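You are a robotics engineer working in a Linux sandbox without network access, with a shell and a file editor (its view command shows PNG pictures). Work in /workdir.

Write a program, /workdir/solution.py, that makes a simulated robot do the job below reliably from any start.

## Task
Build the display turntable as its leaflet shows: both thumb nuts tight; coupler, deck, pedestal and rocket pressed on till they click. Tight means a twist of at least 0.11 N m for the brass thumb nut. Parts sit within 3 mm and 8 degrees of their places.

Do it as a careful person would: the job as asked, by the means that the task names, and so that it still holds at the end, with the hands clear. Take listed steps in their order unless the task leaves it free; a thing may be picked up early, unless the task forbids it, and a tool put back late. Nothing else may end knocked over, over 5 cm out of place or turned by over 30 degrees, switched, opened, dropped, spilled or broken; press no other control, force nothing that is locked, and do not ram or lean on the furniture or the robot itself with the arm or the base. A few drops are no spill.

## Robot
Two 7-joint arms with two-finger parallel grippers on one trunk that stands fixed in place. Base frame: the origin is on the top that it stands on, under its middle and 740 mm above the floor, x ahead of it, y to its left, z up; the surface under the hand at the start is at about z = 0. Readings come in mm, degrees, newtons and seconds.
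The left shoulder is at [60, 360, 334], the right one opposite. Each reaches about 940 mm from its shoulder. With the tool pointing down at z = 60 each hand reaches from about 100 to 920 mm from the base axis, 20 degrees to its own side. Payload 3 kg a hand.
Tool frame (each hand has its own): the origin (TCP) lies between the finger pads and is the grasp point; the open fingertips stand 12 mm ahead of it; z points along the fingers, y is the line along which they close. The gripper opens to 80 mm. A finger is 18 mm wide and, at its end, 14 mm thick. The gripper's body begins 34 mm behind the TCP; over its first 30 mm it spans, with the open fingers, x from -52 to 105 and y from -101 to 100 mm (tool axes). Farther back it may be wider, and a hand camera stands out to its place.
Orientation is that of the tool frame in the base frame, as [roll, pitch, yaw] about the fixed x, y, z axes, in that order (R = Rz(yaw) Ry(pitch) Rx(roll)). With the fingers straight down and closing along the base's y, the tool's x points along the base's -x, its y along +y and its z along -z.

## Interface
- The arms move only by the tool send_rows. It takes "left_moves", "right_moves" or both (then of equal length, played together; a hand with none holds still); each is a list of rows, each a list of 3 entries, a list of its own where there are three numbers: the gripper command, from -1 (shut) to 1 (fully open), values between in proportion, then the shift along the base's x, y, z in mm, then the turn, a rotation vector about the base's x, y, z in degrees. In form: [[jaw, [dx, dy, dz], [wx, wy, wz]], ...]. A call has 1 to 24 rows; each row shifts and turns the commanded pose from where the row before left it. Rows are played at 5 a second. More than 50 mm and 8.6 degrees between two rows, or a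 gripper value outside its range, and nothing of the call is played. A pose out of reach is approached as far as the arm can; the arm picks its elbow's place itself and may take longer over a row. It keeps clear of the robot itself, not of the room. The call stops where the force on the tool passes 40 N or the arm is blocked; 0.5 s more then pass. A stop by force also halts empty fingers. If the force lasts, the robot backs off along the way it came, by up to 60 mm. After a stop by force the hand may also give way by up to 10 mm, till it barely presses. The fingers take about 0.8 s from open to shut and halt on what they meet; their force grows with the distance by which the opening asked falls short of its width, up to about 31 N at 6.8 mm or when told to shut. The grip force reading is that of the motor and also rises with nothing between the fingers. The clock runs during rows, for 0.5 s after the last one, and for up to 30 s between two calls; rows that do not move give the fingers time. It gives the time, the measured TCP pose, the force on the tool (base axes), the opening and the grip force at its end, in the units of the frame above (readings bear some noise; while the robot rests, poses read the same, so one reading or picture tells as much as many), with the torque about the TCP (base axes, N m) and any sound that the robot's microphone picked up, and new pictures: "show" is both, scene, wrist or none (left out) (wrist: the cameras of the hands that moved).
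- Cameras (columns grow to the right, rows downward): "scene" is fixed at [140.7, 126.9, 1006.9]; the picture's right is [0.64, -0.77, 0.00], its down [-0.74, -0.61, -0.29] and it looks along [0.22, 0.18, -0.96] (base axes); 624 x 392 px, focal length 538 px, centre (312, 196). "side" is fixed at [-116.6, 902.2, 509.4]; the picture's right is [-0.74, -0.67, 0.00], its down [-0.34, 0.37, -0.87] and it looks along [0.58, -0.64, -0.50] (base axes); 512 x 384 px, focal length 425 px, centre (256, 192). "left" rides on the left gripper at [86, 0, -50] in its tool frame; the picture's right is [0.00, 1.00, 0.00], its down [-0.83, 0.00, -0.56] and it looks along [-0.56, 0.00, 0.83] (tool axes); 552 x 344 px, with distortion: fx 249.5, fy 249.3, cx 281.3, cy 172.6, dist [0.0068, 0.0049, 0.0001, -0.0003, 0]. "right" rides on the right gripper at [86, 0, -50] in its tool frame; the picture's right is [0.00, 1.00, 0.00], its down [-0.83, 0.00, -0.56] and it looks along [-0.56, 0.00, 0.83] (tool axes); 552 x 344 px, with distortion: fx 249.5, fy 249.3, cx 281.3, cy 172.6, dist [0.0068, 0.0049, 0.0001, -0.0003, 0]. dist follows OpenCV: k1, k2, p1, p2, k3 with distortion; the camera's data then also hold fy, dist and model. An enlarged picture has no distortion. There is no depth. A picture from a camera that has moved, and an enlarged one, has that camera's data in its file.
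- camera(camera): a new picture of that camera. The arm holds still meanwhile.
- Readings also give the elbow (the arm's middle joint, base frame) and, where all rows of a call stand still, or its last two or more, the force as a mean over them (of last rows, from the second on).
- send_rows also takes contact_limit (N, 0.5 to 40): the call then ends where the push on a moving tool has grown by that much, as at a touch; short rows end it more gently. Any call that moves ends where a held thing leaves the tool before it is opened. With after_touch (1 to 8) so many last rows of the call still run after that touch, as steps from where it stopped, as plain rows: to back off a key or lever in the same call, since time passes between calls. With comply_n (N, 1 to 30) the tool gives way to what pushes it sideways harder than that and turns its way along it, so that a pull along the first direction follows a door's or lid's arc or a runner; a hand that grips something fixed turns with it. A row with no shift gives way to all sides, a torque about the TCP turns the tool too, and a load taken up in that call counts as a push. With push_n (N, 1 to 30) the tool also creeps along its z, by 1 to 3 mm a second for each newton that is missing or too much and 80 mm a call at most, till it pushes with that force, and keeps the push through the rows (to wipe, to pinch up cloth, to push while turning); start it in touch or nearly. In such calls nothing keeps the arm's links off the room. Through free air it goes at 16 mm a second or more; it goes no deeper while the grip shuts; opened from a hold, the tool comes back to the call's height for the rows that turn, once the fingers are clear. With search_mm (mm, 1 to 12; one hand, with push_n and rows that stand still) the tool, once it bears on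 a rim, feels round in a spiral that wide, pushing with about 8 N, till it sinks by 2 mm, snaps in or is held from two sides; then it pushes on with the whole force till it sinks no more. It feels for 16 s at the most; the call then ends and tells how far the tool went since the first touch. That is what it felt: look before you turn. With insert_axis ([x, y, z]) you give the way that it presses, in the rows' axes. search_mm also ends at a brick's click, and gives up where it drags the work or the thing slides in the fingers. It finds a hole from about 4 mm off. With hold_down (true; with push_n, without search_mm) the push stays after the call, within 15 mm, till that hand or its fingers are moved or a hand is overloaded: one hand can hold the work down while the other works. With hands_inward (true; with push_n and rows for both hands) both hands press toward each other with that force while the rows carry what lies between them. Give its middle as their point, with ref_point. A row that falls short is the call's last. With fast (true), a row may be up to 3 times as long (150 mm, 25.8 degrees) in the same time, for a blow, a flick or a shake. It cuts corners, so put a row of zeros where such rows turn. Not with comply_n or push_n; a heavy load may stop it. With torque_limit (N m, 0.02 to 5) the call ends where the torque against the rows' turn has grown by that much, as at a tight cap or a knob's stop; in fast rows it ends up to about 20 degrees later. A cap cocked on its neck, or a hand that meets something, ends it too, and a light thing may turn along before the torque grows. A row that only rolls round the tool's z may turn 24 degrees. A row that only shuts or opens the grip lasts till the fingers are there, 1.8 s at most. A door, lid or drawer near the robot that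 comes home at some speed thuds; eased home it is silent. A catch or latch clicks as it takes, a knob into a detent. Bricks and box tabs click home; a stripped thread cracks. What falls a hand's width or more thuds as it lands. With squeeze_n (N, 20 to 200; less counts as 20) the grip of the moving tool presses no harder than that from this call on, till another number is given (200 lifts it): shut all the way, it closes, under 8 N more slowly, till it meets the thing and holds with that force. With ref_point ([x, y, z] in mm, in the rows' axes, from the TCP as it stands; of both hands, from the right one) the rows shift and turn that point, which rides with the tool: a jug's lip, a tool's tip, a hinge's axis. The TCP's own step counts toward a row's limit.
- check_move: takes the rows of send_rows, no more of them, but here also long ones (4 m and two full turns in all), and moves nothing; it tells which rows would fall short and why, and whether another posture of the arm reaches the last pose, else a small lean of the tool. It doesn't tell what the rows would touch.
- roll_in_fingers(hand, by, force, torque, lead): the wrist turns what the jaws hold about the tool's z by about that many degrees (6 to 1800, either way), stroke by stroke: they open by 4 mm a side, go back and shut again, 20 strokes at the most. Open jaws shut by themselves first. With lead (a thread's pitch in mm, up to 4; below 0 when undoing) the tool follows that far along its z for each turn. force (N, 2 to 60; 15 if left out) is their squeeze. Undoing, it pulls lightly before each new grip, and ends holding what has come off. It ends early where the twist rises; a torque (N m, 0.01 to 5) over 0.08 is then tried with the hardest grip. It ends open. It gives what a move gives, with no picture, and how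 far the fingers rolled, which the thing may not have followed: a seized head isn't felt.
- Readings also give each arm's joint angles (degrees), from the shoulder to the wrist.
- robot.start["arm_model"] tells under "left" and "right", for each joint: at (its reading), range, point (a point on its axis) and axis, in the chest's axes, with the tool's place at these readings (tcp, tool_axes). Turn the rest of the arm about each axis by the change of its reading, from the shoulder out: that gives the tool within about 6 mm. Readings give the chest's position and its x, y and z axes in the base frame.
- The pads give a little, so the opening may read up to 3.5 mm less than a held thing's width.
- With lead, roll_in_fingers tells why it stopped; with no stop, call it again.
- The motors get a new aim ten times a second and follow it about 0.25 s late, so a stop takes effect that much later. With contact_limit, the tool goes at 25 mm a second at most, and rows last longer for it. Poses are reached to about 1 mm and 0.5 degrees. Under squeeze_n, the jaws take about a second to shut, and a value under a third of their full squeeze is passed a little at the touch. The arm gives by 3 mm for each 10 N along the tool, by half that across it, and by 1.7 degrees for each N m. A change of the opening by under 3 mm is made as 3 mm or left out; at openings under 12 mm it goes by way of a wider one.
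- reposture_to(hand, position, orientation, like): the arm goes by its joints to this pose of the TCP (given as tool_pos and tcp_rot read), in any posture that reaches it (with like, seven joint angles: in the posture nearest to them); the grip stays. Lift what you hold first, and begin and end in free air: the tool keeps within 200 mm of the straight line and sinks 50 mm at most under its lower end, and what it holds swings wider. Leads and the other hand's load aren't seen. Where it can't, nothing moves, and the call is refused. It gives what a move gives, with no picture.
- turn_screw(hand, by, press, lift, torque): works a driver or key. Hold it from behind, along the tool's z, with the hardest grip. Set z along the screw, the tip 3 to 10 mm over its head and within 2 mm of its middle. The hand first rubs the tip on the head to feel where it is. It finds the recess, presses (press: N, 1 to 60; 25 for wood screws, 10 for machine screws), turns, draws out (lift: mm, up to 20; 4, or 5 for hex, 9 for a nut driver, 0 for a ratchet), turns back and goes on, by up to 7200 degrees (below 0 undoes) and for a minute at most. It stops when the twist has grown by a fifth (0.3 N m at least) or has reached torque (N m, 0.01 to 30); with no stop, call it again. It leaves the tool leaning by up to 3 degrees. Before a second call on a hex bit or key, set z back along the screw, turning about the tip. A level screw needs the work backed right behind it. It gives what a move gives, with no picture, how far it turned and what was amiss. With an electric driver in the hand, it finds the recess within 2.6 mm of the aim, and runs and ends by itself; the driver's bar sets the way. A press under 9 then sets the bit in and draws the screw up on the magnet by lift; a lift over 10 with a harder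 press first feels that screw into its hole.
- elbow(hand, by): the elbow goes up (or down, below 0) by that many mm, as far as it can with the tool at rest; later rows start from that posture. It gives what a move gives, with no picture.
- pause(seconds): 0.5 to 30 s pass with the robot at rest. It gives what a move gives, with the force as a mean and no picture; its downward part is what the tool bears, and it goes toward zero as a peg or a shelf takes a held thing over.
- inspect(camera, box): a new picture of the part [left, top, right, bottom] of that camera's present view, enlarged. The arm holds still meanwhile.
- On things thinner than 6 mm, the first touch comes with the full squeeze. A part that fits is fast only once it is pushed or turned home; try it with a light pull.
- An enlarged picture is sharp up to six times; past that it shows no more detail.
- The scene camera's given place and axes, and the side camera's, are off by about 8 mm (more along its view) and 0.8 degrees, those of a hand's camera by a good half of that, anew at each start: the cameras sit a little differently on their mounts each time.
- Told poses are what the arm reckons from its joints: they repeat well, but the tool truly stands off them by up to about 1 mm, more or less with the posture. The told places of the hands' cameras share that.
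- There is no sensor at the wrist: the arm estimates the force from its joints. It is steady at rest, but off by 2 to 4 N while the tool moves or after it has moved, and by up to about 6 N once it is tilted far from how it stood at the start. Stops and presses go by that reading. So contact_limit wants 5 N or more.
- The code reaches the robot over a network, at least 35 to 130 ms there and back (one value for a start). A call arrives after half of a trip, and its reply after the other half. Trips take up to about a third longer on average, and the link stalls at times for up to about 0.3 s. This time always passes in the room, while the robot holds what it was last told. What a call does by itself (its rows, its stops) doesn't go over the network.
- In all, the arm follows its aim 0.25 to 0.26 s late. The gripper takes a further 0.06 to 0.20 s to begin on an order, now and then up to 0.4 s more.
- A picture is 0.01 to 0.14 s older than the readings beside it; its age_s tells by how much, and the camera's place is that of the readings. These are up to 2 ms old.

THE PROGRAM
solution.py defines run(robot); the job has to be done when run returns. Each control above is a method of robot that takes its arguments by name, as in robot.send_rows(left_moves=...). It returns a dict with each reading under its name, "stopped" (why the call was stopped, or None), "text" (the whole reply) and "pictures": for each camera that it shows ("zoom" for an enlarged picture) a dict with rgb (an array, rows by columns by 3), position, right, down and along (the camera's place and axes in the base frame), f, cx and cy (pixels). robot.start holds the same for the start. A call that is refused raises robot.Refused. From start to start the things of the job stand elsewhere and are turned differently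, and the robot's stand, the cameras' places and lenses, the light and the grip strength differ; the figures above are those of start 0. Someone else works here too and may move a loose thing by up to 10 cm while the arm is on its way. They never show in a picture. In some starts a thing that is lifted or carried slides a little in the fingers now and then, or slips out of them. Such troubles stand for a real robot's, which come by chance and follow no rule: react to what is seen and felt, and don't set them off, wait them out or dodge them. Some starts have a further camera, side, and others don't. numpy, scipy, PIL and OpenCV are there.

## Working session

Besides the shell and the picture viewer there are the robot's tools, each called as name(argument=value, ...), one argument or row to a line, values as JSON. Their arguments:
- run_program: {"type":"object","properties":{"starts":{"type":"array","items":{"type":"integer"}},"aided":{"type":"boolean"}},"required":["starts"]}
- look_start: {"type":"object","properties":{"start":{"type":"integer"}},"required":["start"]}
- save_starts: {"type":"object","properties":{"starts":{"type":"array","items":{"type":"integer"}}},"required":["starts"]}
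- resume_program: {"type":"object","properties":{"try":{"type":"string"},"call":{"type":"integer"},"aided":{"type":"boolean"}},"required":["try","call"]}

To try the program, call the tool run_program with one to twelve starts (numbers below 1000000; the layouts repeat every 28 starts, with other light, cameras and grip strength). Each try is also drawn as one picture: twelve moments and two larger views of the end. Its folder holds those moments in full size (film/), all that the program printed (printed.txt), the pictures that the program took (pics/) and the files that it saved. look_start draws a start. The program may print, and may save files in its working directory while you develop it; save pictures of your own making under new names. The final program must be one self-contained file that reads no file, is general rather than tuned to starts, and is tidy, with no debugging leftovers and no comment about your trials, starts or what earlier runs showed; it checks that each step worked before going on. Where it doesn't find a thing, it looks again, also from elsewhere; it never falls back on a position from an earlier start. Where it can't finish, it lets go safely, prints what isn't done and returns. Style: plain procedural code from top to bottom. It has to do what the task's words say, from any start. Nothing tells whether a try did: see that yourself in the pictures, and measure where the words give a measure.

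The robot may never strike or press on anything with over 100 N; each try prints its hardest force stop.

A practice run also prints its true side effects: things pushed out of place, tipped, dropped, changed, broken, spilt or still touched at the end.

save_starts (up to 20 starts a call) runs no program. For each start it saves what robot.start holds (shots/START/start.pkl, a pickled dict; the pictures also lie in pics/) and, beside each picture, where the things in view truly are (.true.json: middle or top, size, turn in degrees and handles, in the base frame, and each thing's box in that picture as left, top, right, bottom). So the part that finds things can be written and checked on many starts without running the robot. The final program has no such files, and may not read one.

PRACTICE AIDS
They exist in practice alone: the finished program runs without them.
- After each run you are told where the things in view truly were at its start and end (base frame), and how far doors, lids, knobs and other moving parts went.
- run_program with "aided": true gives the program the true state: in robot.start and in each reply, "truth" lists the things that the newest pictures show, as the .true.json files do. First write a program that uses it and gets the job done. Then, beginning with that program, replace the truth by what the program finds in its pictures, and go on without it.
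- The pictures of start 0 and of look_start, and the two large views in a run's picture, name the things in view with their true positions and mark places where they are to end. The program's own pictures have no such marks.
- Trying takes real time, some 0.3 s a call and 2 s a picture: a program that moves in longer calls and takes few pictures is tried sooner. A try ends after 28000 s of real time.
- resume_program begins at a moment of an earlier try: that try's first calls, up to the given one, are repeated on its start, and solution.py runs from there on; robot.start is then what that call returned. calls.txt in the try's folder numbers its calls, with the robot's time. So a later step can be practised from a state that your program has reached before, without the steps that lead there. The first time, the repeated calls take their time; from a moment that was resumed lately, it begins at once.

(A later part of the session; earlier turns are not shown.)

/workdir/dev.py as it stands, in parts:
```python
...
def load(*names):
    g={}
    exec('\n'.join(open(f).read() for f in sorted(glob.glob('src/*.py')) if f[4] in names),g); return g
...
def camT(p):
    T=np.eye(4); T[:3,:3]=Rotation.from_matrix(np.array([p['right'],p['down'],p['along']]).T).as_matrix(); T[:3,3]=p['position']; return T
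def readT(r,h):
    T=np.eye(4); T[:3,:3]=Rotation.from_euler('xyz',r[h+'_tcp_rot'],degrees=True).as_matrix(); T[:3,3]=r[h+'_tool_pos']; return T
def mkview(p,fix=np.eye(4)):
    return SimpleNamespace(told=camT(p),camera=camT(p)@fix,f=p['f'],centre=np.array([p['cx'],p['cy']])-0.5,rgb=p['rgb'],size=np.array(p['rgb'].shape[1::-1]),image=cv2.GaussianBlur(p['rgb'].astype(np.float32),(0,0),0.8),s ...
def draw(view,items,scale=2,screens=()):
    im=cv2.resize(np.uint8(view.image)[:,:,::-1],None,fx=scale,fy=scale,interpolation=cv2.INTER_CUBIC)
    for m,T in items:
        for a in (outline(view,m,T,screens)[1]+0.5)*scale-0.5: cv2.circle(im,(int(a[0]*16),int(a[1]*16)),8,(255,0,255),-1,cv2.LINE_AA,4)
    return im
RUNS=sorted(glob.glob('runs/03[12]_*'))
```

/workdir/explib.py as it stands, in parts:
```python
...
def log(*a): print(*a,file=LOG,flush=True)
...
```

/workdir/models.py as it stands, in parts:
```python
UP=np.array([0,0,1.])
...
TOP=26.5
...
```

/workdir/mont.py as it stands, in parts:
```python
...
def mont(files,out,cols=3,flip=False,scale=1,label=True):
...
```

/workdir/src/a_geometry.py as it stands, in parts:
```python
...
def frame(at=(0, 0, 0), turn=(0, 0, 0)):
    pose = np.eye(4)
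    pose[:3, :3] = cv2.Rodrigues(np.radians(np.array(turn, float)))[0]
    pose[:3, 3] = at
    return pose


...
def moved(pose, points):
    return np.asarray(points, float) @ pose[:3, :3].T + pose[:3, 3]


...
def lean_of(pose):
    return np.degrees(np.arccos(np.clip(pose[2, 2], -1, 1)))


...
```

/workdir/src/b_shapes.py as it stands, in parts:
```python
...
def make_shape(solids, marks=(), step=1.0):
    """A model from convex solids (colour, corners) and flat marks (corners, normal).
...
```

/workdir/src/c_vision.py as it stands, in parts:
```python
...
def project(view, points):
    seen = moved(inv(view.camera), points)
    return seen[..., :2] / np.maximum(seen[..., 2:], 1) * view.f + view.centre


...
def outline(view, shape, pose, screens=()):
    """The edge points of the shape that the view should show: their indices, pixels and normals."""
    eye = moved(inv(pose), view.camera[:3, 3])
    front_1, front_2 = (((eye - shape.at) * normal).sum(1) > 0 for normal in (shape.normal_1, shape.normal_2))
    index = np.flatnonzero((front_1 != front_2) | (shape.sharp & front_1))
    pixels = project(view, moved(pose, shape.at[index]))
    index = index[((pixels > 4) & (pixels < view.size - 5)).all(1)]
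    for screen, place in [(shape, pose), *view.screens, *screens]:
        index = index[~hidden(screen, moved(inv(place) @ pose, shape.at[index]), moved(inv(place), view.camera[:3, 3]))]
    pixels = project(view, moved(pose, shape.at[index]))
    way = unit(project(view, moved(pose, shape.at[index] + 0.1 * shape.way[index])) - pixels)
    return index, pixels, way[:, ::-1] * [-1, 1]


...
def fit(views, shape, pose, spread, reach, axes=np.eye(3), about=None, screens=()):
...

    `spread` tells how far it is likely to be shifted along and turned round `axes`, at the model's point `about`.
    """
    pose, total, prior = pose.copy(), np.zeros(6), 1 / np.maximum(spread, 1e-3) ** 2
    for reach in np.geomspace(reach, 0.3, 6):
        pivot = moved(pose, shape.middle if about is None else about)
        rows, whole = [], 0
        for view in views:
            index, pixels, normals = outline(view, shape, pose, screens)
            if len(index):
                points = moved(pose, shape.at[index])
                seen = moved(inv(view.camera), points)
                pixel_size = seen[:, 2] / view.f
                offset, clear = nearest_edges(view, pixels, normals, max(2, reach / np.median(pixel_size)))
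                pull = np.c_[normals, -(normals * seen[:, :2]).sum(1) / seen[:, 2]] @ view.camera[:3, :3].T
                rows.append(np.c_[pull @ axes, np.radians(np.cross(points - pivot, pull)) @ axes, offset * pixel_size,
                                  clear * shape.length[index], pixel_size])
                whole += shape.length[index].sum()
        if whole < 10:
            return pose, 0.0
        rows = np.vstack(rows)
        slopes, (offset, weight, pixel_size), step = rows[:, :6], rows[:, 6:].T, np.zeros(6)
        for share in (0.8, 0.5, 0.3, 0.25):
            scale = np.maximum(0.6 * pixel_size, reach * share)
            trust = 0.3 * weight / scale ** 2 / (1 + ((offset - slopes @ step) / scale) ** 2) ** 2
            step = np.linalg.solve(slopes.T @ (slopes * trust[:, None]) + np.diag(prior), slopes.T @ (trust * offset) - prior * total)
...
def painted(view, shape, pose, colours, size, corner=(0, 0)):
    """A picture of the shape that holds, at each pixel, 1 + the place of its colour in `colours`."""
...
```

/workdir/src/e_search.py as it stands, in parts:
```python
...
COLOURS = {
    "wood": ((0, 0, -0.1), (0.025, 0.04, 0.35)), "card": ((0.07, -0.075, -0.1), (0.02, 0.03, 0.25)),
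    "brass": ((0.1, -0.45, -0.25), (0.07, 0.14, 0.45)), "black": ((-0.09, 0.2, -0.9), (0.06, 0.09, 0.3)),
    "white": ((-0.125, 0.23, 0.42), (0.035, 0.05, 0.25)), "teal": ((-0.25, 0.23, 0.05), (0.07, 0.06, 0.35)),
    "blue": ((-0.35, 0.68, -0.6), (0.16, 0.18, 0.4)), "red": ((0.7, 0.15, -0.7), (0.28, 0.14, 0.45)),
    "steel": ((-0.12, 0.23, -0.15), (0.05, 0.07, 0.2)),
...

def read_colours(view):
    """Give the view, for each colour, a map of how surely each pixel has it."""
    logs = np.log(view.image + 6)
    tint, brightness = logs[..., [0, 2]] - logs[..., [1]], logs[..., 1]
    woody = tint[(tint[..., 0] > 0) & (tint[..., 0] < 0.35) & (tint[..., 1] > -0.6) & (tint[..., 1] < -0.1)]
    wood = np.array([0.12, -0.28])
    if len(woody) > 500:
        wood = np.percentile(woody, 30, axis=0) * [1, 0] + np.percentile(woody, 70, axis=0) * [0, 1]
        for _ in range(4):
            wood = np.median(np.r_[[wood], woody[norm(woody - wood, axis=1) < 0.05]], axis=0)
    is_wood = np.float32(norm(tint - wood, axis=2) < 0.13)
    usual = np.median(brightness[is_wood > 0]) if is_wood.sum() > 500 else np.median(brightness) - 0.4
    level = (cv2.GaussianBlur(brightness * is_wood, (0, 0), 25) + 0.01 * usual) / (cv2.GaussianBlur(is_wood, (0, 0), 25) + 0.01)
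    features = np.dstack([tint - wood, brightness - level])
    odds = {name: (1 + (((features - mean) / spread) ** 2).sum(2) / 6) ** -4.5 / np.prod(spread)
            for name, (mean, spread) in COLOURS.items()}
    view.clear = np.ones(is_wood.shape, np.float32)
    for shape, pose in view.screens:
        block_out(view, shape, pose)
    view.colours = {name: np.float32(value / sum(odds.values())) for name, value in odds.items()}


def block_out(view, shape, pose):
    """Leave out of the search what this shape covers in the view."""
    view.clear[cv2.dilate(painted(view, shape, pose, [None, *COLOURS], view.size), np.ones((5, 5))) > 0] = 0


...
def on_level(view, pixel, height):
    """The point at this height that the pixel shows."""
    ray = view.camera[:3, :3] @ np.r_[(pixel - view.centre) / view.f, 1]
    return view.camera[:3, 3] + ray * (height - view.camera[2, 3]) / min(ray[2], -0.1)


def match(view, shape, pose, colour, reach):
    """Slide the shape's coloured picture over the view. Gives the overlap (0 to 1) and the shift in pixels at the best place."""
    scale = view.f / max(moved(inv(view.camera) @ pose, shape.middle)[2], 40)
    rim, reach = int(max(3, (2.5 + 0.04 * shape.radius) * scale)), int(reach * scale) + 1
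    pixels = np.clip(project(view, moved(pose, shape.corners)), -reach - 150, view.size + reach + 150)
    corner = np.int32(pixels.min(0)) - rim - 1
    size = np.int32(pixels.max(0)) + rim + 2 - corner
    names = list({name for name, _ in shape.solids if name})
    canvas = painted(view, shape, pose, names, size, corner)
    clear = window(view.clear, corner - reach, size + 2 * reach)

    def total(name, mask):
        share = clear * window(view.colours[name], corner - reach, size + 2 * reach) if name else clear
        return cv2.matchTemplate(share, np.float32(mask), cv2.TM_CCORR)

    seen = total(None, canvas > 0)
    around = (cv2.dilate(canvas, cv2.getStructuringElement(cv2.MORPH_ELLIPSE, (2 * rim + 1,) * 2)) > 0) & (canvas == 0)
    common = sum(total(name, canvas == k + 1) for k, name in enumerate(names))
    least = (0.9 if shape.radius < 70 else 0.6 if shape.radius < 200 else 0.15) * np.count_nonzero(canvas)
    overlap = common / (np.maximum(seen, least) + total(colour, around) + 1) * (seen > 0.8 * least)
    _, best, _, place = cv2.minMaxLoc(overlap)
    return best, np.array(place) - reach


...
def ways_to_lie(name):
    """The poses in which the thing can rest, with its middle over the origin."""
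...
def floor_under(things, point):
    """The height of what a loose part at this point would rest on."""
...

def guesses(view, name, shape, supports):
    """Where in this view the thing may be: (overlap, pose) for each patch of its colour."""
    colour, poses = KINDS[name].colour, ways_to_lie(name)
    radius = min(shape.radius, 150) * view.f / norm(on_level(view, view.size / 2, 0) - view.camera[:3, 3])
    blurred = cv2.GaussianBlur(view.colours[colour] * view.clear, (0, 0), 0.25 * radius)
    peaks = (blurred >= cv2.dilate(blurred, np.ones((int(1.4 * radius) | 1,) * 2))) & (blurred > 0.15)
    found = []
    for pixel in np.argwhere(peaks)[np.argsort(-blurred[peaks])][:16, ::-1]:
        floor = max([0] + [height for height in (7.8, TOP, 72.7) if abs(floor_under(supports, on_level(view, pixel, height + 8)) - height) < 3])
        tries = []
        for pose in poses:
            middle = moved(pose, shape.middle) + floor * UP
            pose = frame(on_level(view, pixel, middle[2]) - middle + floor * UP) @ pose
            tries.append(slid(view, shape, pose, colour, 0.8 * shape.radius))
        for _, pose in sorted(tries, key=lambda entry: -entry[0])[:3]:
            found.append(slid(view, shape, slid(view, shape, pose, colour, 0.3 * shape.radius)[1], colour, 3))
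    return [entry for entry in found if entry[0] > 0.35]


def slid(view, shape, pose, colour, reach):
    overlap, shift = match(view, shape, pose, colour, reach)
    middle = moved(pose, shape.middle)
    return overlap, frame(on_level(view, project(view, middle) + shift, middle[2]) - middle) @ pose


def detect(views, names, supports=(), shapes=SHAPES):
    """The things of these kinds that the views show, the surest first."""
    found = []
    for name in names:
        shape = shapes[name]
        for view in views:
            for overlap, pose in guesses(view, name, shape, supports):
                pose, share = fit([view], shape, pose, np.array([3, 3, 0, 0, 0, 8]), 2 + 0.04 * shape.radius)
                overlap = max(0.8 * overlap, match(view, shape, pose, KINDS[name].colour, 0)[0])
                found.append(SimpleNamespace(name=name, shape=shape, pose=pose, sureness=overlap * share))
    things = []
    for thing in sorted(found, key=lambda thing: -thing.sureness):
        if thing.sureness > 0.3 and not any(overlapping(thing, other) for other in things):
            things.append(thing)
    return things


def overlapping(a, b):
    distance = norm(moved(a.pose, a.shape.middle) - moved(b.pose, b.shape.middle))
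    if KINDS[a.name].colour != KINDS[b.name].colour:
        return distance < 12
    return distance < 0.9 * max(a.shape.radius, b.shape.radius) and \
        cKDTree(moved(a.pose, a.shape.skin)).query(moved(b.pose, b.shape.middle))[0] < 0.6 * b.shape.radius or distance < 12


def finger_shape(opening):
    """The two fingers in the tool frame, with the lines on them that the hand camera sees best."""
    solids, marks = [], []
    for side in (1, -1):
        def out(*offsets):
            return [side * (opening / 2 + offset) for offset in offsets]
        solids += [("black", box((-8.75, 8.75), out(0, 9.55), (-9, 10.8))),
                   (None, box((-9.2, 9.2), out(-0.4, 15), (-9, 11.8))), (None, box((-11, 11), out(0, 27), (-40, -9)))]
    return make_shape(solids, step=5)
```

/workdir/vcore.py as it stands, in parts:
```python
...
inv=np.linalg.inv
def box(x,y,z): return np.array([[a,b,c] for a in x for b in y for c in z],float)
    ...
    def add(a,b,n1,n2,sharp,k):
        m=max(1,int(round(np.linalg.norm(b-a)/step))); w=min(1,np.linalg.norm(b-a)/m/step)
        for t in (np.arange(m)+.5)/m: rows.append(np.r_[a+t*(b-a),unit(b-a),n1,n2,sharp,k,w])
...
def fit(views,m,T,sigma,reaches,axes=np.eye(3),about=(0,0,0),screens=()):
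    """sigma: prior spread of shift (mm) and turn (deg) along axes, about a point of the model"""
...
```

View /workdir/v/a.png

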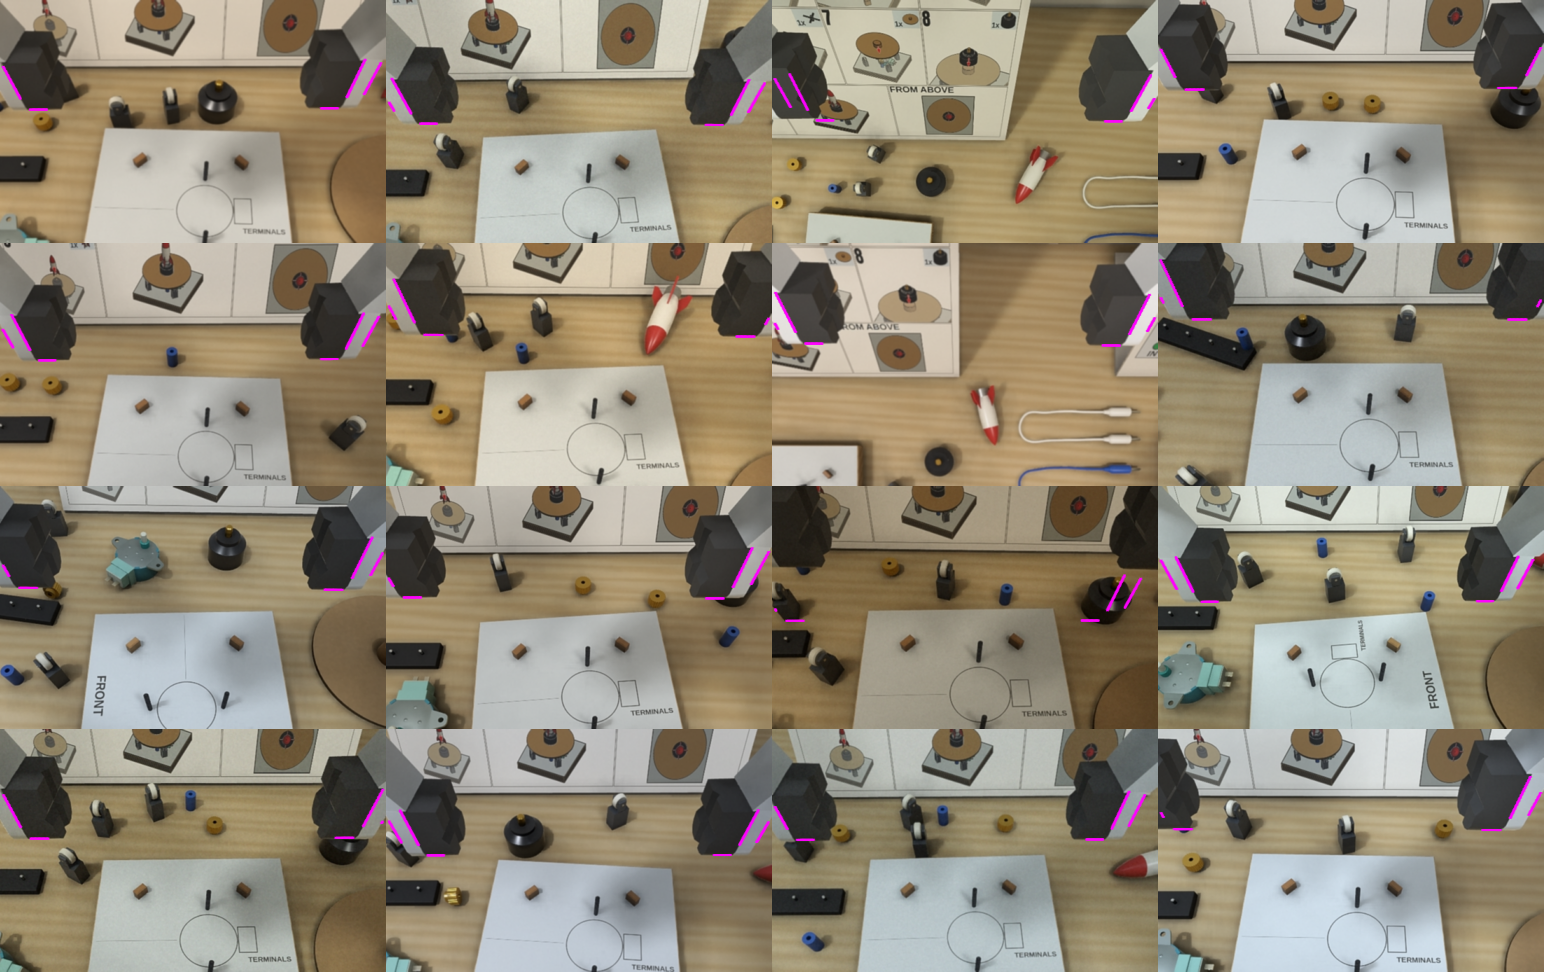

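```bash
cd /workdir
python - <<'E'
import re
s=open('src/e_search.py').read()
a=s.index('def read_colours'); b=s.index('def block_out')
s=s[:a]+'''WOOD = np.array([150.0, 130.0, 95.0])


def white_balance(views):
    """The gains for red, green and blue that give the wooden top in these views its usual colour."""
    spots, samples = box(np.arange(130, 470, 5), np.arange(-200, 480, 5), [0]), []
    for view in views:
        pixels = np.int32(project(view, spots))
        samples.append(view.image[tuple(pixels[((pixels >= 0) & (pixels < view.size)).all(1)].T[::-1])])
    samples = np.vstack(samples) + 1
    tints = np.log(samples / samples[:, [1]])
    woody = np.ones(len(samples), bool)
    for limit in (0.15, 0.1, 0.07, 0.07):
        woody = norm(tints - np.median(tints[woody], axis=0), axis=1) < limit
    return np.float32(WOOD / np.median(samples[woody], axis=0))


def read_colours(view):
    """Give the view, for each colour, a map of how surely each pixel has it."""
    logs = np.log((view.image + 6) / (WOOD + 6))
    tint, brightness = logs[..., [0, 2]] - logs[..., [1]], logs[..., 1]
    is_wood = np.float32(norm(tint, axis=2) < 0.11)
    level = cv2.GaussianBlur(brightness * is_wood, (0, 0), 25) / (cv2.GaussianBlur(is_wood, (0, 0), 25) + 0.01)
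    features = np.dstack([tint, brightness - level])
    odds = {name: (1 + (((features - mean) / spread) ** 2).sum(2) / 6) ** -4.5 / np.prod(spread)
            for name, (mean, spread) in COLOURS.items()}
    view.colours = {name: np.float32(value / sum(odds.values())) for name, value in odds.items()}
    view.clear = np.ones(is_wood.shape, np.float32)
    for shape, pose in view.screens:
        block_out(view, shape, pose)


'''+s[b:]
open('src/e_search.py','w').write(s)
E
cat > t10.py <<'E'
from dev import *; from mont import mont
globals().update(load(*'abcde'))
FIX=pickle.load(open('fix031.pkl','rb'))
COL=['white','black','card','blue','teal','brass','red','steel']
rows=[]
for r in RUNS:
    D=pickle.load(open(r+'/L.pkl','rb')); fx=FIX[r] if r[-2:] not in ('42','53') else np.eye(4)
    V=[mkview(p,fx) for p in D['L'] if p['name']=='z2']; g=white_balance(V); print(r[-2:],WOOD/g,end='; ')
    for v in V:
        v.image=v.image*g; logs=np.log((v.image+6)/(WOOD+6)); tint,br=logs[...,[0,2]]-logs[...,[1]],logs[...,1]
        w=np.float32(norm(tint,axis=2)<0.11); G=np.dstack([tint,br-cv2.GaussianBlur(br*w,(0,0),25)/(cv2.GaussianBlur(w,(0,0),25)+0.01)])
        for t in D['truth']:
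            k=t['name'].split()[-1]
            if k not in SHAPES or k=='leaflet': continue
            T=frame(t['centre'],(0,0,t['yaw']))@frame(turn=(0,t['tilt'],0))@frame(-np.array([11 if k=='motor' else 0,0,t['size'][2]/2]))
            u=project(v,t['centre'])
            if not (30<u[0]<520 and 30<u[1]<315): continue
            T,sc=fit([v],SHAPES[k],T,np.array([4,4,0.1,0,0,3]),6)
            if sc<0.6: continue
            lab=painted(v,SHAPES[k],T,COL,v.size)
            for i,cn in enumerate(COL):
                m=cv2.erode(np.uint8(lab==i+1),np.ones((3,3)))>0
                if m.sum()>4: g_=G[m]; rows.append((k,cn,r,g_[np.random.choice(len(g_),40)]))
            m=(cv2.dilate(lab,np.ones((15,15)))>0)&~(cv2.dilate(lab,np.ones((5,5)))>0); g_=G[m]
            if len(g_): rows.append(('all','around',r,g_[np.random.choice(len(g_),40)]))
print()
for k,cn in sorted({a[:2] for a in rows}):
    g=np.vstack([a[3] for a in rows if a[:2]==(k,cn)]); print(f'{k:9}{cn:7}',len(g)//40,*np.percentile(g,[5,25,50,75,95],axis=0).T)
print(sorted({(t['name'],tuple(np.round(t['size']))) for t in D['truth']}))
E
time python t10.py
```

```text
28 [165.13 139.9  100.09]; 29 [167.94 150.04 110.62]; 30 [179.15 158.06 110.85]; 31 [175.59 155.83 118.81]; 34 [156.04 135.03 100.12]; 36 [190.18 161.51 114.83]; 37 [173.96 147.38 108.54]; 38 [161.77 146.72 113.45]; 39 [171.51 156.88 125.02]; 40 [170.64 149.16 112.63]; 42 [138.91 115.33  76.72]; 43 [179.48 167.38 129.75]; 45 [159.67 142.92 104.83]; 48 [159.07 144.17 116.42]; 50 [158.22 147.46 116.39]; 53 [170.97 158.41 127.77]; 
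all      around  341 [-0.02 -0.01  0.    0.01  0.03] [-0.05 -0.02 -0.    0.02  0.06] [-0.39 -0.11 -0.03  0.03  0.09]
coupler  black   26 [-0.14 -0.13 -0.11 -0.09  0.  ] [0.   0.2  0.25 0.27 0.29] [-1.17 -0.84 -0.7  -0.49 -0.26]
deck     card    22 [0.06 0.07 0.08 0.09 0.1 ] [-0.11 -0.09 -0.08 -0.07 -0.06] [-0.3  -0.19 -0.1  -0.04  0.01]
motor    teal    27 [-0.4  -0.3  -0.2  -0.19 -0.18] [0.17 0.22 0.23 0.24 0.27] [-0.45 -0.05  0.1   0.25  0.37]
nut      brass   44 [-0.05  0.08  0.1   0.12  0.19] [-0.65 -0.53 -0.48 -0.39 -0.21] [-0.71 -0.36 -0.25 -0.12  0.28]
pedestal black   22 [-0.14 -0.12 -0.1  -0.07  0.02] [-0.01  0.17  0.24  0.26  0.29] [-1.19 -1.08 -1.   -0.86 -0.5 ]
pedestal brass   22 [0.05 0.09 0.1  0.12 0.17] [-0.57 -0.48 -0.41 -0.35 -0.14] [-1.7  -0.61 -0.2  -0.07  0.2 ]
plinth   black   21 [-0.19 -0.17 -0.16 -0.14 -0.12] [0.24 0.26 0.27 0.29 0.31] [-1.14 -0.97 -0.79 -0.59 -0.31]
plinth   card    21 [0.   0.06 0.08 0.1  0.14] [-0.09 -0.04 -0.01  0.03  0.11] [-0.51 -0.23 -0.06  0.03  0.16]
plinth   white   21 [-0.15 -0.14 -0.14 -0.14 -0.12] [0.24 0.25 0.26 0.26 0.27] [0.26 0.35 0.4  0.47 0.6 ]
post     black   91 [-0.14 -0.09 -0.06 -0.03 -0.  ] [0.03 0.1  0.15 0.2  0.27] [-1.07 -0.88 -0.74 -0.64 -0.5 ]
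post     white   91 [-0.12 -0.11 -0.1  -0.09 -0.07] [0.14 0.17 0.19 0.2  0.23] [-0.58  0.05  0.31  0.4   0.49]
rack     black   23 [-0.14 -0.13 -0.12 -0.11 -0.05] [0.15 0.24 0.26 0.27 0.28] [-1.11 -1.05 -1.01 -0.98 -0.88]
rocket   red     15 [0.11 0.62 0.8  0.9  0.98] [0.03 0.1  0.15 0.18 0.22] [-1.   -0.92 -0.81 -0.62 -0.06]
rocket   steel   13 [-0.12 -0.08 -0.03  0.03  0.15] [0.02 0.11 0.16 0.21 0.26] [-0.57 -0.31 -0.13  0.13  0.57]
rocket   white   15 [-0.11 -0.1  -0.09 -0.08 -0.03] [0.14 0.18 0.2  0.21 0.23] [0.17 0.33 0.41 0.48 0.57]
spacer   blue    50 [-0.58 -0.44 -0.34 -0.22 -0.07] [0.28 0.54 0.67 0.75 0.94] [-1.29 -0.86 -0.54 -0.43 -0.31]Traceback (most recent call last):
  File "/workdir/t10.py", line 29, in <module>
    print(sorted({(t['name'],tuple(np.round(t['size']))) for t in D['truth']}))
                                            ~^^^^^^^^
KeyError: 'size'

real	0m14.326s
user	0m14.185s
sys	0m0.218s
```

```bash
cd /workdir; python - <<'E'
s=open('src/e_search.py').read()
s=s.replace("WOOD = np.array([150.0, 130.0, 95.0])","WOOD = np.array([170.0, 150.0, 112.0])")
s=s.replace('"card": ((0.07, -0.075, -0.1)','"card": ((0.08, -0.08, -0.1)').replace('"black": ((-0.09, 0.2, -0.9), (0.06, 0.09, 0.3))','"black": ((-0.09, 0.2, -0.9), (0.06, 0.09, 0.28))')
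open('src/e_search.py','w').write(s)
E
cat > t13.py <<'E'
from dev import *; from mont import mont
globals().update(load(*'abcde'))
FIX=pickle.load(open('fix031.pkl','rb')); ims=[]
FS=finger_shape(80)
sel=sys.argv[1:] 
for r in RUNS:
    if sel and r[-2:] not in sel: continue
    D=pickle.load(open(r+'/L.pkl','rb')); fx=FIX[r] if r[-2:] not in ('42','53') else np.eye(4); Mt=inv(readT(D['now'],'left'))@camT(D['start']['left'])
    V=[mkview(p,fx) for p in D['L'] if p['name']=='z2']; g=white_balance(V); t0=time.time()
    for v in V:
        v.image=v.image*g; v.screens=[(FS,v.told@inv(Mt))]; read_colours(v)
    t1=time.time(); A=detect(V,['plinth','leaflet','rack','deck']); t2=time.time()
    B=detect(V,['spacer','motor','nut','post','coupler','pedestal','rocket'],A); t3=time.time()
    TR=[t for t in D['truth'] if t['name'].split()[-1] in SHAPES]; used=set(); out=[]
    for th in A+B:
        m=moved(th.pose,th.shape.middle); c=[(norm(m[:2]-t['centre'][:2]),i) for i,t in enumerate(TR) if t['name'].endswith(th.name)]
        d,i=min(c) if c else (999,-1)
        if d<(15 if th.name!='leaflet' else 60): used.add(i); out.append(f"{th.name[:3]}{th.sureness:.2f}"+(f"(d{d:.0f})" if d>5 else '')+(f"(t{lean_of(th.pose):.0f})" if abs(lean_of(th.pose)-TR[i].get('tilt',0))>5 else ''))
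        else: out.append(f"FALSE:{th.name}{th.sureness:.2f}@{m[0]:.0f},{m[1]:.0f}")
    print(r[-2:],f"{t1-t0:.1f} {t2-t1:.1f} {t3-t2:.1f}",*out,*[f"MISS:{t['name'].split()[-1]}@{t['centre'][0]:.0f},{t['centre'][1]:.0f}" for i,t in enumerate(TR) if i not in used],flush=True)
    if sel: ims+=[draw(v,[(t.shape,t.pose) for t in A+B],1) for v in V]
if sel: mont(ims,'v/a.png',4,True,0.8); print([(t['name'],np.round(t['centre']),t.get('size'),t.get('yaw')) for t in D['truth'] if t['name'].split()[-1] not in SHAPES or 'leaf' in t['name']])
E
time python t13.py 28
```

```text
28 0.6 38.0 20.8 dec0.73 pli0.72 rac0.63 lea0.58(d6) nut0.84 spa0.71 spa0.70 nut0.70 roc0.67 ped0.59 pos0.56 FALSE:spacer0.54@391,-221 FALSE:spacer0.51@349,-221 cou0.50 mot0.49 FALSE:pedestal0.46@394,450 FALSE:pedestal0.45@395,507 pos0.42 FALSE:nut0.40@302,-221 pos0.37 pos0.36 FALSE:post0.32@383,419
[('motor test rig', array([ 350., -420.,   30.]), [280.0, 200.0, 60.0], -90.0), ('wiring chart', array([ 634., -420.,  133.]), [420.0, 193.0, 265.0], -90.0), ('turntable leaflet', array([634., 270., 133.]), [420.0, 193.0, 265.0], -90.0), ('blue patch lead', array([ 373., -122.,    3.]), None, None), ('white patch lead', array([ 461., -122.,    3.]), None, None)]
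real	1m1.025s
user	0m59.659s
sys	0m1.936s
```

View /workdir/v/a.png

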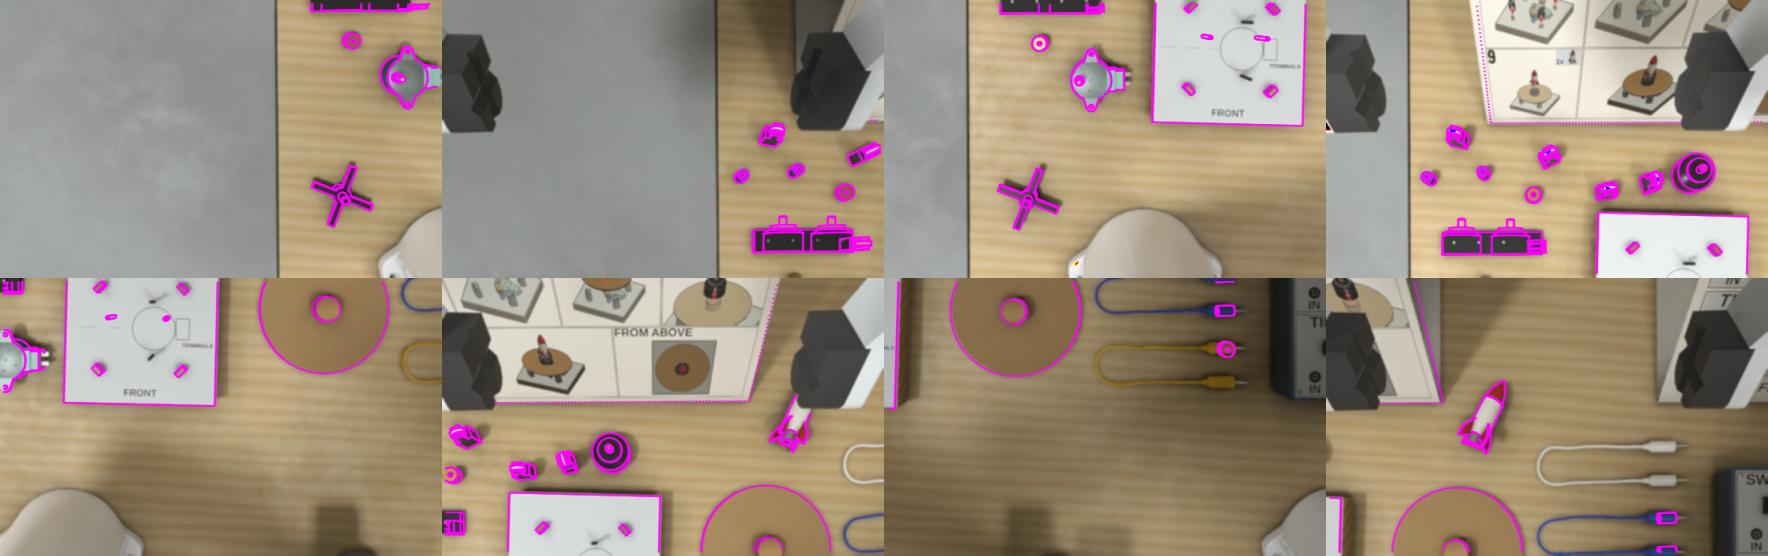

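```bash
cd /workdir; python - <<'E'
s=open('src/e_search.py').read()
a=s.index('def guesses'); 
s=s[:a]+'''def slid(view, shape, pose, colour, reach):
    overlap, shift = match(view, shape, pose, colour, reach)
    middle = moved(pose, shape.middle)
    return overlap, frame(on_level(view, project(view, middle) + shift, middle[2]) - middle) @ pose


def shrunk(view, scale):
    """The colour maps of the view at a smaller size."""
    size = np.int32(view.size * scale)
    small = {name: cv2.resize(image, None, fx=scale, fy=scale, interpolation=cv2.INTER_AREA)[:size[1], :size[0]]
             for name, image in [*view.colours.items(), (None, view.clear)]}
    return SimpleNamespace(camera=view.camera, f=view.f * scale, centre=(view.centre + 0.5) * scale - 0.5, size=size,
                           clear=small[None], colours=small)


def guesses(view, name, shape, supports):
    """The poses in which the thing would explain a patch of its colour in this view."""
    colour, poses = KINDS[name].colour, ways_to_lie(name)
    radius = min(shape.radius, 150) * view.f / norm(on_level(view, view.size / 2, 0) - view.camera[:3, 3])
    view, radius = shrunk(view, min(1, 28 / radius)), min(radius, 28)
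    blurred = cv2.GaussianBlur(view.colours[colour] * view.clear, (0, 0), 0.25 * radius)
    peaks = (blurred >= cv2.dilate(blurred, np.ones((int(1.4 * radius) | 1,) * 2))) & (blurred > 0.15)
    for pixel in np.argwhere(peaks)[np.argsort(-blurred[peaks])][:14, ::-1]:
        floor = max([0] + [height for height in (7.8, TOP, 72.7) if abs(floor_under(supports, on_level(view, pixel, height + 8)) - height) < 3])
        tries = []
        for pose in poses:
            middle = moved(pose, shape.middle) + floor * UP
            tries.append(slid(view, shape, frame(on_level(view, pixel, middle[2]) - middle + floor * UP) @ pose, colour, 0.8 * shape.radius))
        tries.sort(key=lambda entry: -entry[0])
        for overlap, pose in tries[:3]:
            if overlap > max(0.35, 0.9 * tries[0][0]):
                yield slid(view, shape, slid(view, shape, pose, colour, 0.3 * shape.radius)[1], colour, 0.1 * shape.radius)[1]


def judged(views, name, shape, pose):
    """The thing, fitted from this pose to the views that show it, with how sure that is (0 to 1)."""
    middle = moved(pose, shape.middle)
    views = [view for view in views if (abs(project(view, middle) - view.size / 2) < view.size / 2 * max(1, shape.radius / 100)).all()]
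    pose, share = fit(views, shape, pose, np.array([3, 3, 0, 0, 0, 8]), 2 + 0.04 * shape.radius)
    overlaps = [match(view, shape, pose, KINDS[name].colour, 1)[0] for view in views]
    overlaps = [overlap for overlap in overlaps if overlap > 0] or [0]
    return SimpleNamespace(name=name, shape=shape, pose=pose, sureness=share * np.mean(overlaps))


def explained(view, thing, others):
    """Whether the others already account for most of the coloured patch where the thing is seen."""
    colours = [KINDS[thing.name].colour]
    own = painted(view, thing.shape, thing.pose, colours, view.size) > 0
    taken = sum(painted(view, other.shape, other.pose, colours, view.size) for other in others) + np.zeros(own.shape, np.uint8)
    return cv2.dilate(taken, np.ones((3, 3)))[own].astype(bool).sum() >= 0.55 * own.sum()


def detect(views, names, known=(), shapes=SHAPES):
    """The things of these kinds that the views show besides the known ones, the surest first."""
    found = [(judged([view], name, shapes[name], pose), view)
             for name in names for view in views for pose in guesses(view, name, shapes[name], known)]
    things = []
    for thing, view in sorted(found, key=lambda entry: -entry[0].sureness):
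        if thing.sureness > 0.25 and not explained(view, thing, [*known, *things]):
            things.append(judged(views, thing.name, thing.shape, thing.pose))
    return sorted([thing for thing in things if thing.sureness > 0.25], key=lambda thing: -thing.sureness)


def finger_shape(opening):
    """The room that the two fingers take up, in the tool frame."""
    return make_shape([(None, box(xs, (side * (opening / 2 - 0.3), side * (opening / 2 + thick)), zs)) for side in (1, -1)
                       for xs, thick, zs in (((-9.2, 9.2), 14.7, (-9, 11.8)), ((-11, 11), 27, (-40, -9)))], step=5)
'''
s=s.replace('''    view.clear = np.ones(is_wood.shape, np.float32)
''','''    longest = 75 * view.f / norm(on_level(view, view.size / 2, 0) - view.camera[:3, 3])
    for name in ("blue", "brass"):  # a long patch of these colours is a lead of another kit
        _, labels, patches, _ = cv2.connectedComponentsWithStats(np.uint8(view.colours[name] > 0.3))
        view.colours[name][(patches[:, 2:4].max(1)[labels] > longest) & (labels > 0)] = 1e-3
    view.clear = np.ones(is_wood.shape, np.float32)
''')
open('src/e_search.py','w').write(s)
E
sed -i 's/^t0=.*//' t13.py; python -m cProfile -s tottime t13.py 28 | cut -c1-400 | head -24
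```

```text
28 0.6 6.6 20.8 rac0.74 dec0.69 pli0.65 lea0.55 nut0.75 nut0.72 spa0.68 spa0.65 roc0.64 ped0.52 cou0.50 pos0.41 mot0.40 pos0.40 pos0.34 pos0.32
[('motor test rig', array([ 350., -420.,   30.]), [280.0, 200.0, 60.0], -90.0), ('wiring chart', array([ 634., -420.,  133.]), [420.0, 193.0, 265.0], -90.0), ('turntable leaflet', array([634., 270., 133.]), [420.0, 193.0, 265.0], -90.0), ('blue patch lead', array([ 373., -122.,    3.]), None, None), ('white patch lead', array([ 461., -122.,    3.]), None, None)]
         7680843 function calls (7666166 primitive calls) in 28.165 seconds

   Ordered by: internal time

   ncalls  tottime  percall  cumtime  percall filename:lineno(function)
    25262   13.522    0.001   13.522    0.001 {matchTemplate}
   236539    1.475    0.000    1.475    0.000 {method 'reduce' of 'numpy.ufunc' objects}
     4476    1.141    0.000    3.636    0.001 <string>:187(hidden)
    25262    0.700    0.000    0.700    0.000 {warpAffine}
     6771    0.565    0.000   17.629    0.003 <string>:361(match)
     2238    0.527    0.000    1.678    0.001 <string>:215(nearest_edges)
      343    0.480    0.001    7.927    0.023 <string>:231(fit)
    70352    0.455    0.000    0.996    0.000 _linalg.py:557(inv)
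     6714    0.419    0.000    0.419    0.000 {remap}
    25001    0.379    0.000    0.503    0.000 _index_tricks_impl.py:344(__getitem__)
    88281    0.365    0.000    1.117    0.000 _linalg.py:2623(norm)
     6969    0.363    0.000    0.363    0.000 {dilate}
    21158    0.360    0.000    1.109    0.000 numeric.py:1556(cross)
      112    0.334    0.003    0.334    0.003 {GaussianBlur}
     8952    0.328    0.000    0.747    0.000 <string>:220(<genexpr>)
      896    0.310    0.000    0.310    0.000 {resize}
     2238    0.259    0.000    4.816    0.002 <string>:201(outline)
```

```bash
cd /workdir; python - <<'E'
s=open('src/e_search.py').read()
s=s.replace("shrunk(view, min(1, 28 / radius)), min(radius, 28)","shrunk(view, min(1, 18 / radius)), min(radius, 18)").replace("rim, reach = int(max(3,","rim, reach = int(max(2,")
open('src/e_search.py','w').write(s)
s=open('src/c_vision.py').read()
s=s.replace('''    """The edge points of the shape that the view should show: their indices, pixels and normals."""''','''    """The edge points of the shape that the view should show: their indices, pixels, normals and weights."""''')
s=s.replace("    return index, pixels, way[:, ::-1] * [-1, 1]","    return index, pixels, way[:, ::-1] * [-1, 1], shape.length[index] * np.where((front_1 & front_2)[index], 0.4, 1)")
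s=s.replace("index, pixels, normals = outline(","index, pixels, normals, weight = outline(").replace("clear * shape.length[index], pixel_size","clear * weight, pixel_size").replace("whole += shape.length[index].sum()","whole += weight.sum()")
open('src/c_vision.py','w').write(s)
E
sed -i 's/if sel and r\[-2:\] not in sel: continue/if (sel and r[-2:] not in sel) or RUNS.index(r)%2==int(os.environ.get("H",2)): continue/; s/^from dev import \*/import os; from dev import */' t13.py
export OMP_NUM_THREADS=1 OPENBLAS_NUM_THREADS=1; (H=0 python t13.py > /tmp/o0 & H=1 python t13.py > /tmp/o1; wait); sort /tmp/o0 /tmp/o1
```

```text
28 0.8 5.5 15.5 rac0.71 pli0.70 dec0.67 FALSE:plinth0.30@624,392 FALSE:plinth0.29@624,273 nut0.74 nut0.73 spa0.68 roc0.66 spa0.65 ped0.51 cou0.50 pos0.45 pos0.42 mot0.39 pos0.37 pos0.34 MISS:leaflet@634,270
29 0.8 6.7 18.3 rac0.76 dec0.74 pli0.66 FALSE:plinth0.48@619,-197 lea0.36(d23) FALSE:plinth0.34@342,-283 nut0.83 nut0.75 spa0.72 roc0.65 spa0.64 ped0.52 pos0.51 mot0.49 pos0.47 pos0.45 pos0.42 cou0.40 FALSE:post0.28@317,-236
30 0.6 6.5 18.8 rac0.67(d14) lea0.49(d15) dec0.43(d11) FALSE:plinth0.31@575,-236 nut0.61(d11) spa0.48(d9) nut0.47(d10) roc0.45(d9) ped0.45(d11) spa0.45(d8) pos0.35(d12) FALSE:coupler0.32@90,497 mot0.31(d13) pos0.31(d12) pos0.30(d15) FALSE:post0.30@250,-297 FALSE:post0.26@667,440 MISS:plinth@279,314 MISS:post@411,321 MISS:coupler@104,487
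31 0.6 5.4 16.0 dec0.80 pli0.64 rac0.61 FALSE:plinth0.30@619,394 FALSE:plinth0.25@621,267 nut0.81 nut0.78 roc0.69 spa0.66 spa0.63 ped0.60 pos0.55 mot0.50 pos0.48 pos0.46 cou0.44 pos0.40 MISS:leaflet@634,270
34 0.6 7.3 13.8 pli0.79 dec0.72 lea0.57 rac0.56 nut0.79 roc0.69 spa0.68 nut0.67 spa0.64 mot0.52 pos0.49 pos0.49 pos0.47 pos0.44 cou0.44 ped0.44 FALSE:post0.30@667,-76
36 0.6 5.5 13.0 pli0.73 rac0.73 dec0.64 lea0.58 nut0.83 nut0.77 spa0.68 spa0.67 roc0.59 cou0.54 ped0.51 pos0.50 pos0.50 mot0.48 pos0.44 pos0.43
37 0.5 5.7 19.3 dec0.62 lea0.57 pli0.55 rac0.53 FALSE:plinth0.34@571,-143 FALSE:leaflet0.26@583,-214 spa0.64 spa0.63 roc0.62(d5) nut0.53 cou0.47 pos0.46 ped0.45(d5) pos0.39 mot0.38 nut0.37(d5)(t90) pos0.35 pos0.29(d5) FALSE:post0.28@668,218
38 0.5 4.8 13.2 rac0.73 dec0.69 pli0.66 lea0.52 spa0.88 spa0.73 roc0.71 nut0.65 ped0.59 cou0.58 pos0.54 nut0.52(t90) pos0.52 mot0.49 pos0.48 pos0.42
39 0.5 4.0 10.2 pli0.79 rac0.72 dec0.64 lea0.42 FALSE:plinth0.32@614,59 nut0.79 spa0.74 roc0.62 ped0.62 spa0.61 pos0.56 nut0.54(t90) mot0.52 pos0.50 pos0.49 cou0.48 pos0.45 FALSE:post0.40@650,-29
40 0.5 5.7 15.8 rac0.81 dec0.80 pli0.76 lea0.52 FALSE:plinth0.28@626,-89 FALSE:leaflet0.27@341,-292 nut0.84 nut0.76 roc0.70 spa0.68 spa0.65 ped0.60 mot0.56 pos0.56 pos0.48 pos0.48 pos0.46 FALSE:post0.26@317,-313 FALSE:post0.26@312,-137 MISS:coupler@306,745
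42 0.5 4.7 13.5 lea0.51(d12) rac0.49(d9) dec0.34(d6) roc0.58(d7) nut0.46(d7) nut0.39(d7)(t90) spa0.37(d6) cou0.34 spa0.33(d9) spa0.32(d9) spa0.32(d7) ped0.32(d7) mot0.29 MISS:plinth@292,118 MISS:post@323,244 MISS:post@396,299 MISS:post@131,216 MISS:post@426,137
43 0.4 4.1 12.6 pli0.88 dec0.64 rac0.62 lea0.57 nut0.84 spa0.68 spa0.68 roc0.68 ped0.55 nut0.54 cou0.53 mot0.50 pos0.50 pos0.48 pos0.48 pos0.47 FALSE:post0.29@660,-67
45 0.5 5.0 18.3 dec0.81 pli0.78 rac0.70 lea0.35(d56) FALSE:plinth0.28@625,-90 FALSE:leaflet0.27@340,-289 nut0.79 spa0.71 nut0.66(t90) roc0.65 spa0.63 ped0.62 pos0.55 mot0.53 pos0.46 pos0.44 pos0.39 FALSE:post0.30@314,-139 FALSE:post0.27@316,-312 FALSE:rocket0.25@381,-130 MISS:coupler@246,744
48 0.4 4.8 12.3 pli0.76 dec0.70 rac0.64 lea0.34(d44) nut0.77 nut0.69 spa0.68 spa0.68 roc0.67 ped0.57 cou0.51 pos0.50 mot0.48 pos0.48 pos0.46 pos0.43
50 0.6 5.1 14.0 dec0.71 pli0.70 rac0.68 lea0.52(d8) nut0.79 nut0.79 spa0.71 cou0.68 roc0.67 spa0.62 ped0.62 pos0.51 mot0.51 pos0.49 pos0.49 pos0.42
53 0.5 6.2 20.2 dec0.55(d7) rac0.51(d9) pli0.36(d8) FALSE:plinth0.31@629,-86 FALSE:plinth0.28@635,593 FALSE:rack0.26@630,-247 FALSE:leaflet0.25@340,-282 ped0.68(d13) cou0.59(d11) pos0.53(d14) nut0.50(d11) nut0.49(d11) spa0.48(d13) roc0.39(d11) spa0.36(d13) mot0.33(d9) pos0.33(d8) pos0.33(d11) pos0.32(d9) MISS:leaflet@634,470
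```

```bash
cd /workdir; export OMP_NUM_THREADS=1; python t13.py 40 45 >/dev/null; python - <<'E'
import json,glob
for s in range(28):
    th={}
    for f in sorted(glob.glob(f'shots/{s}/pics/*.true.json')):
        for t in json.load(open(f))['things']:
            if t['name'].split()[-1] in('leaflet','chart','rig'): th[t['name'].split()[-1]]=[round(a) for a in t['centre'][:2]]+[round(t['yaw'])]
    print(s,th,end='; ')
E
```

```text
0 {'leaflet': [634, 270, -90]}; 1 {}; 2 {'leaflet': [584, 320, -90]}; 3 {'leaflet': [634, 270, -90]}; 4 {'leaflet': [634, 270, -90]}; 5 {'leaflet': [584, 120, -90]}; 6 {'leaflet': [584, 120, -90]}; 7 {'leaflet': [584, 120, -90]}; 8 {'leaflet': [634, 170, -90]}; 9 {}; 10 {'leaflet': [634, 170, -90]}; 11 {'leaflet': [630, 115, -91]}; 12 {}; 13 {'leaflet': [634, 170, -90]}; 14 {'leaflet': [582, 120, -90]}; 15 {'leaflet': [578, 126, -90]}; 16 {'leaflet': [631, 176, -91]}; 17 {}; 18 {'leaflet': [584, 120, -90]}; 19 {}; 20 {'leaflet': [634, 170, -90]}; 21 {'leaflet': [634, 170, -90]}; 22 {'chart': [634, -520, -90]}; 23 {'leaflet': [634, 170, -90]}; 24 {'leaflet': [634, 170, -90]}; 25 {}; 26 {'leaflet': [584, 120, -90]}; 27 {'leaflet': [584, 120, -90]}; 
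```

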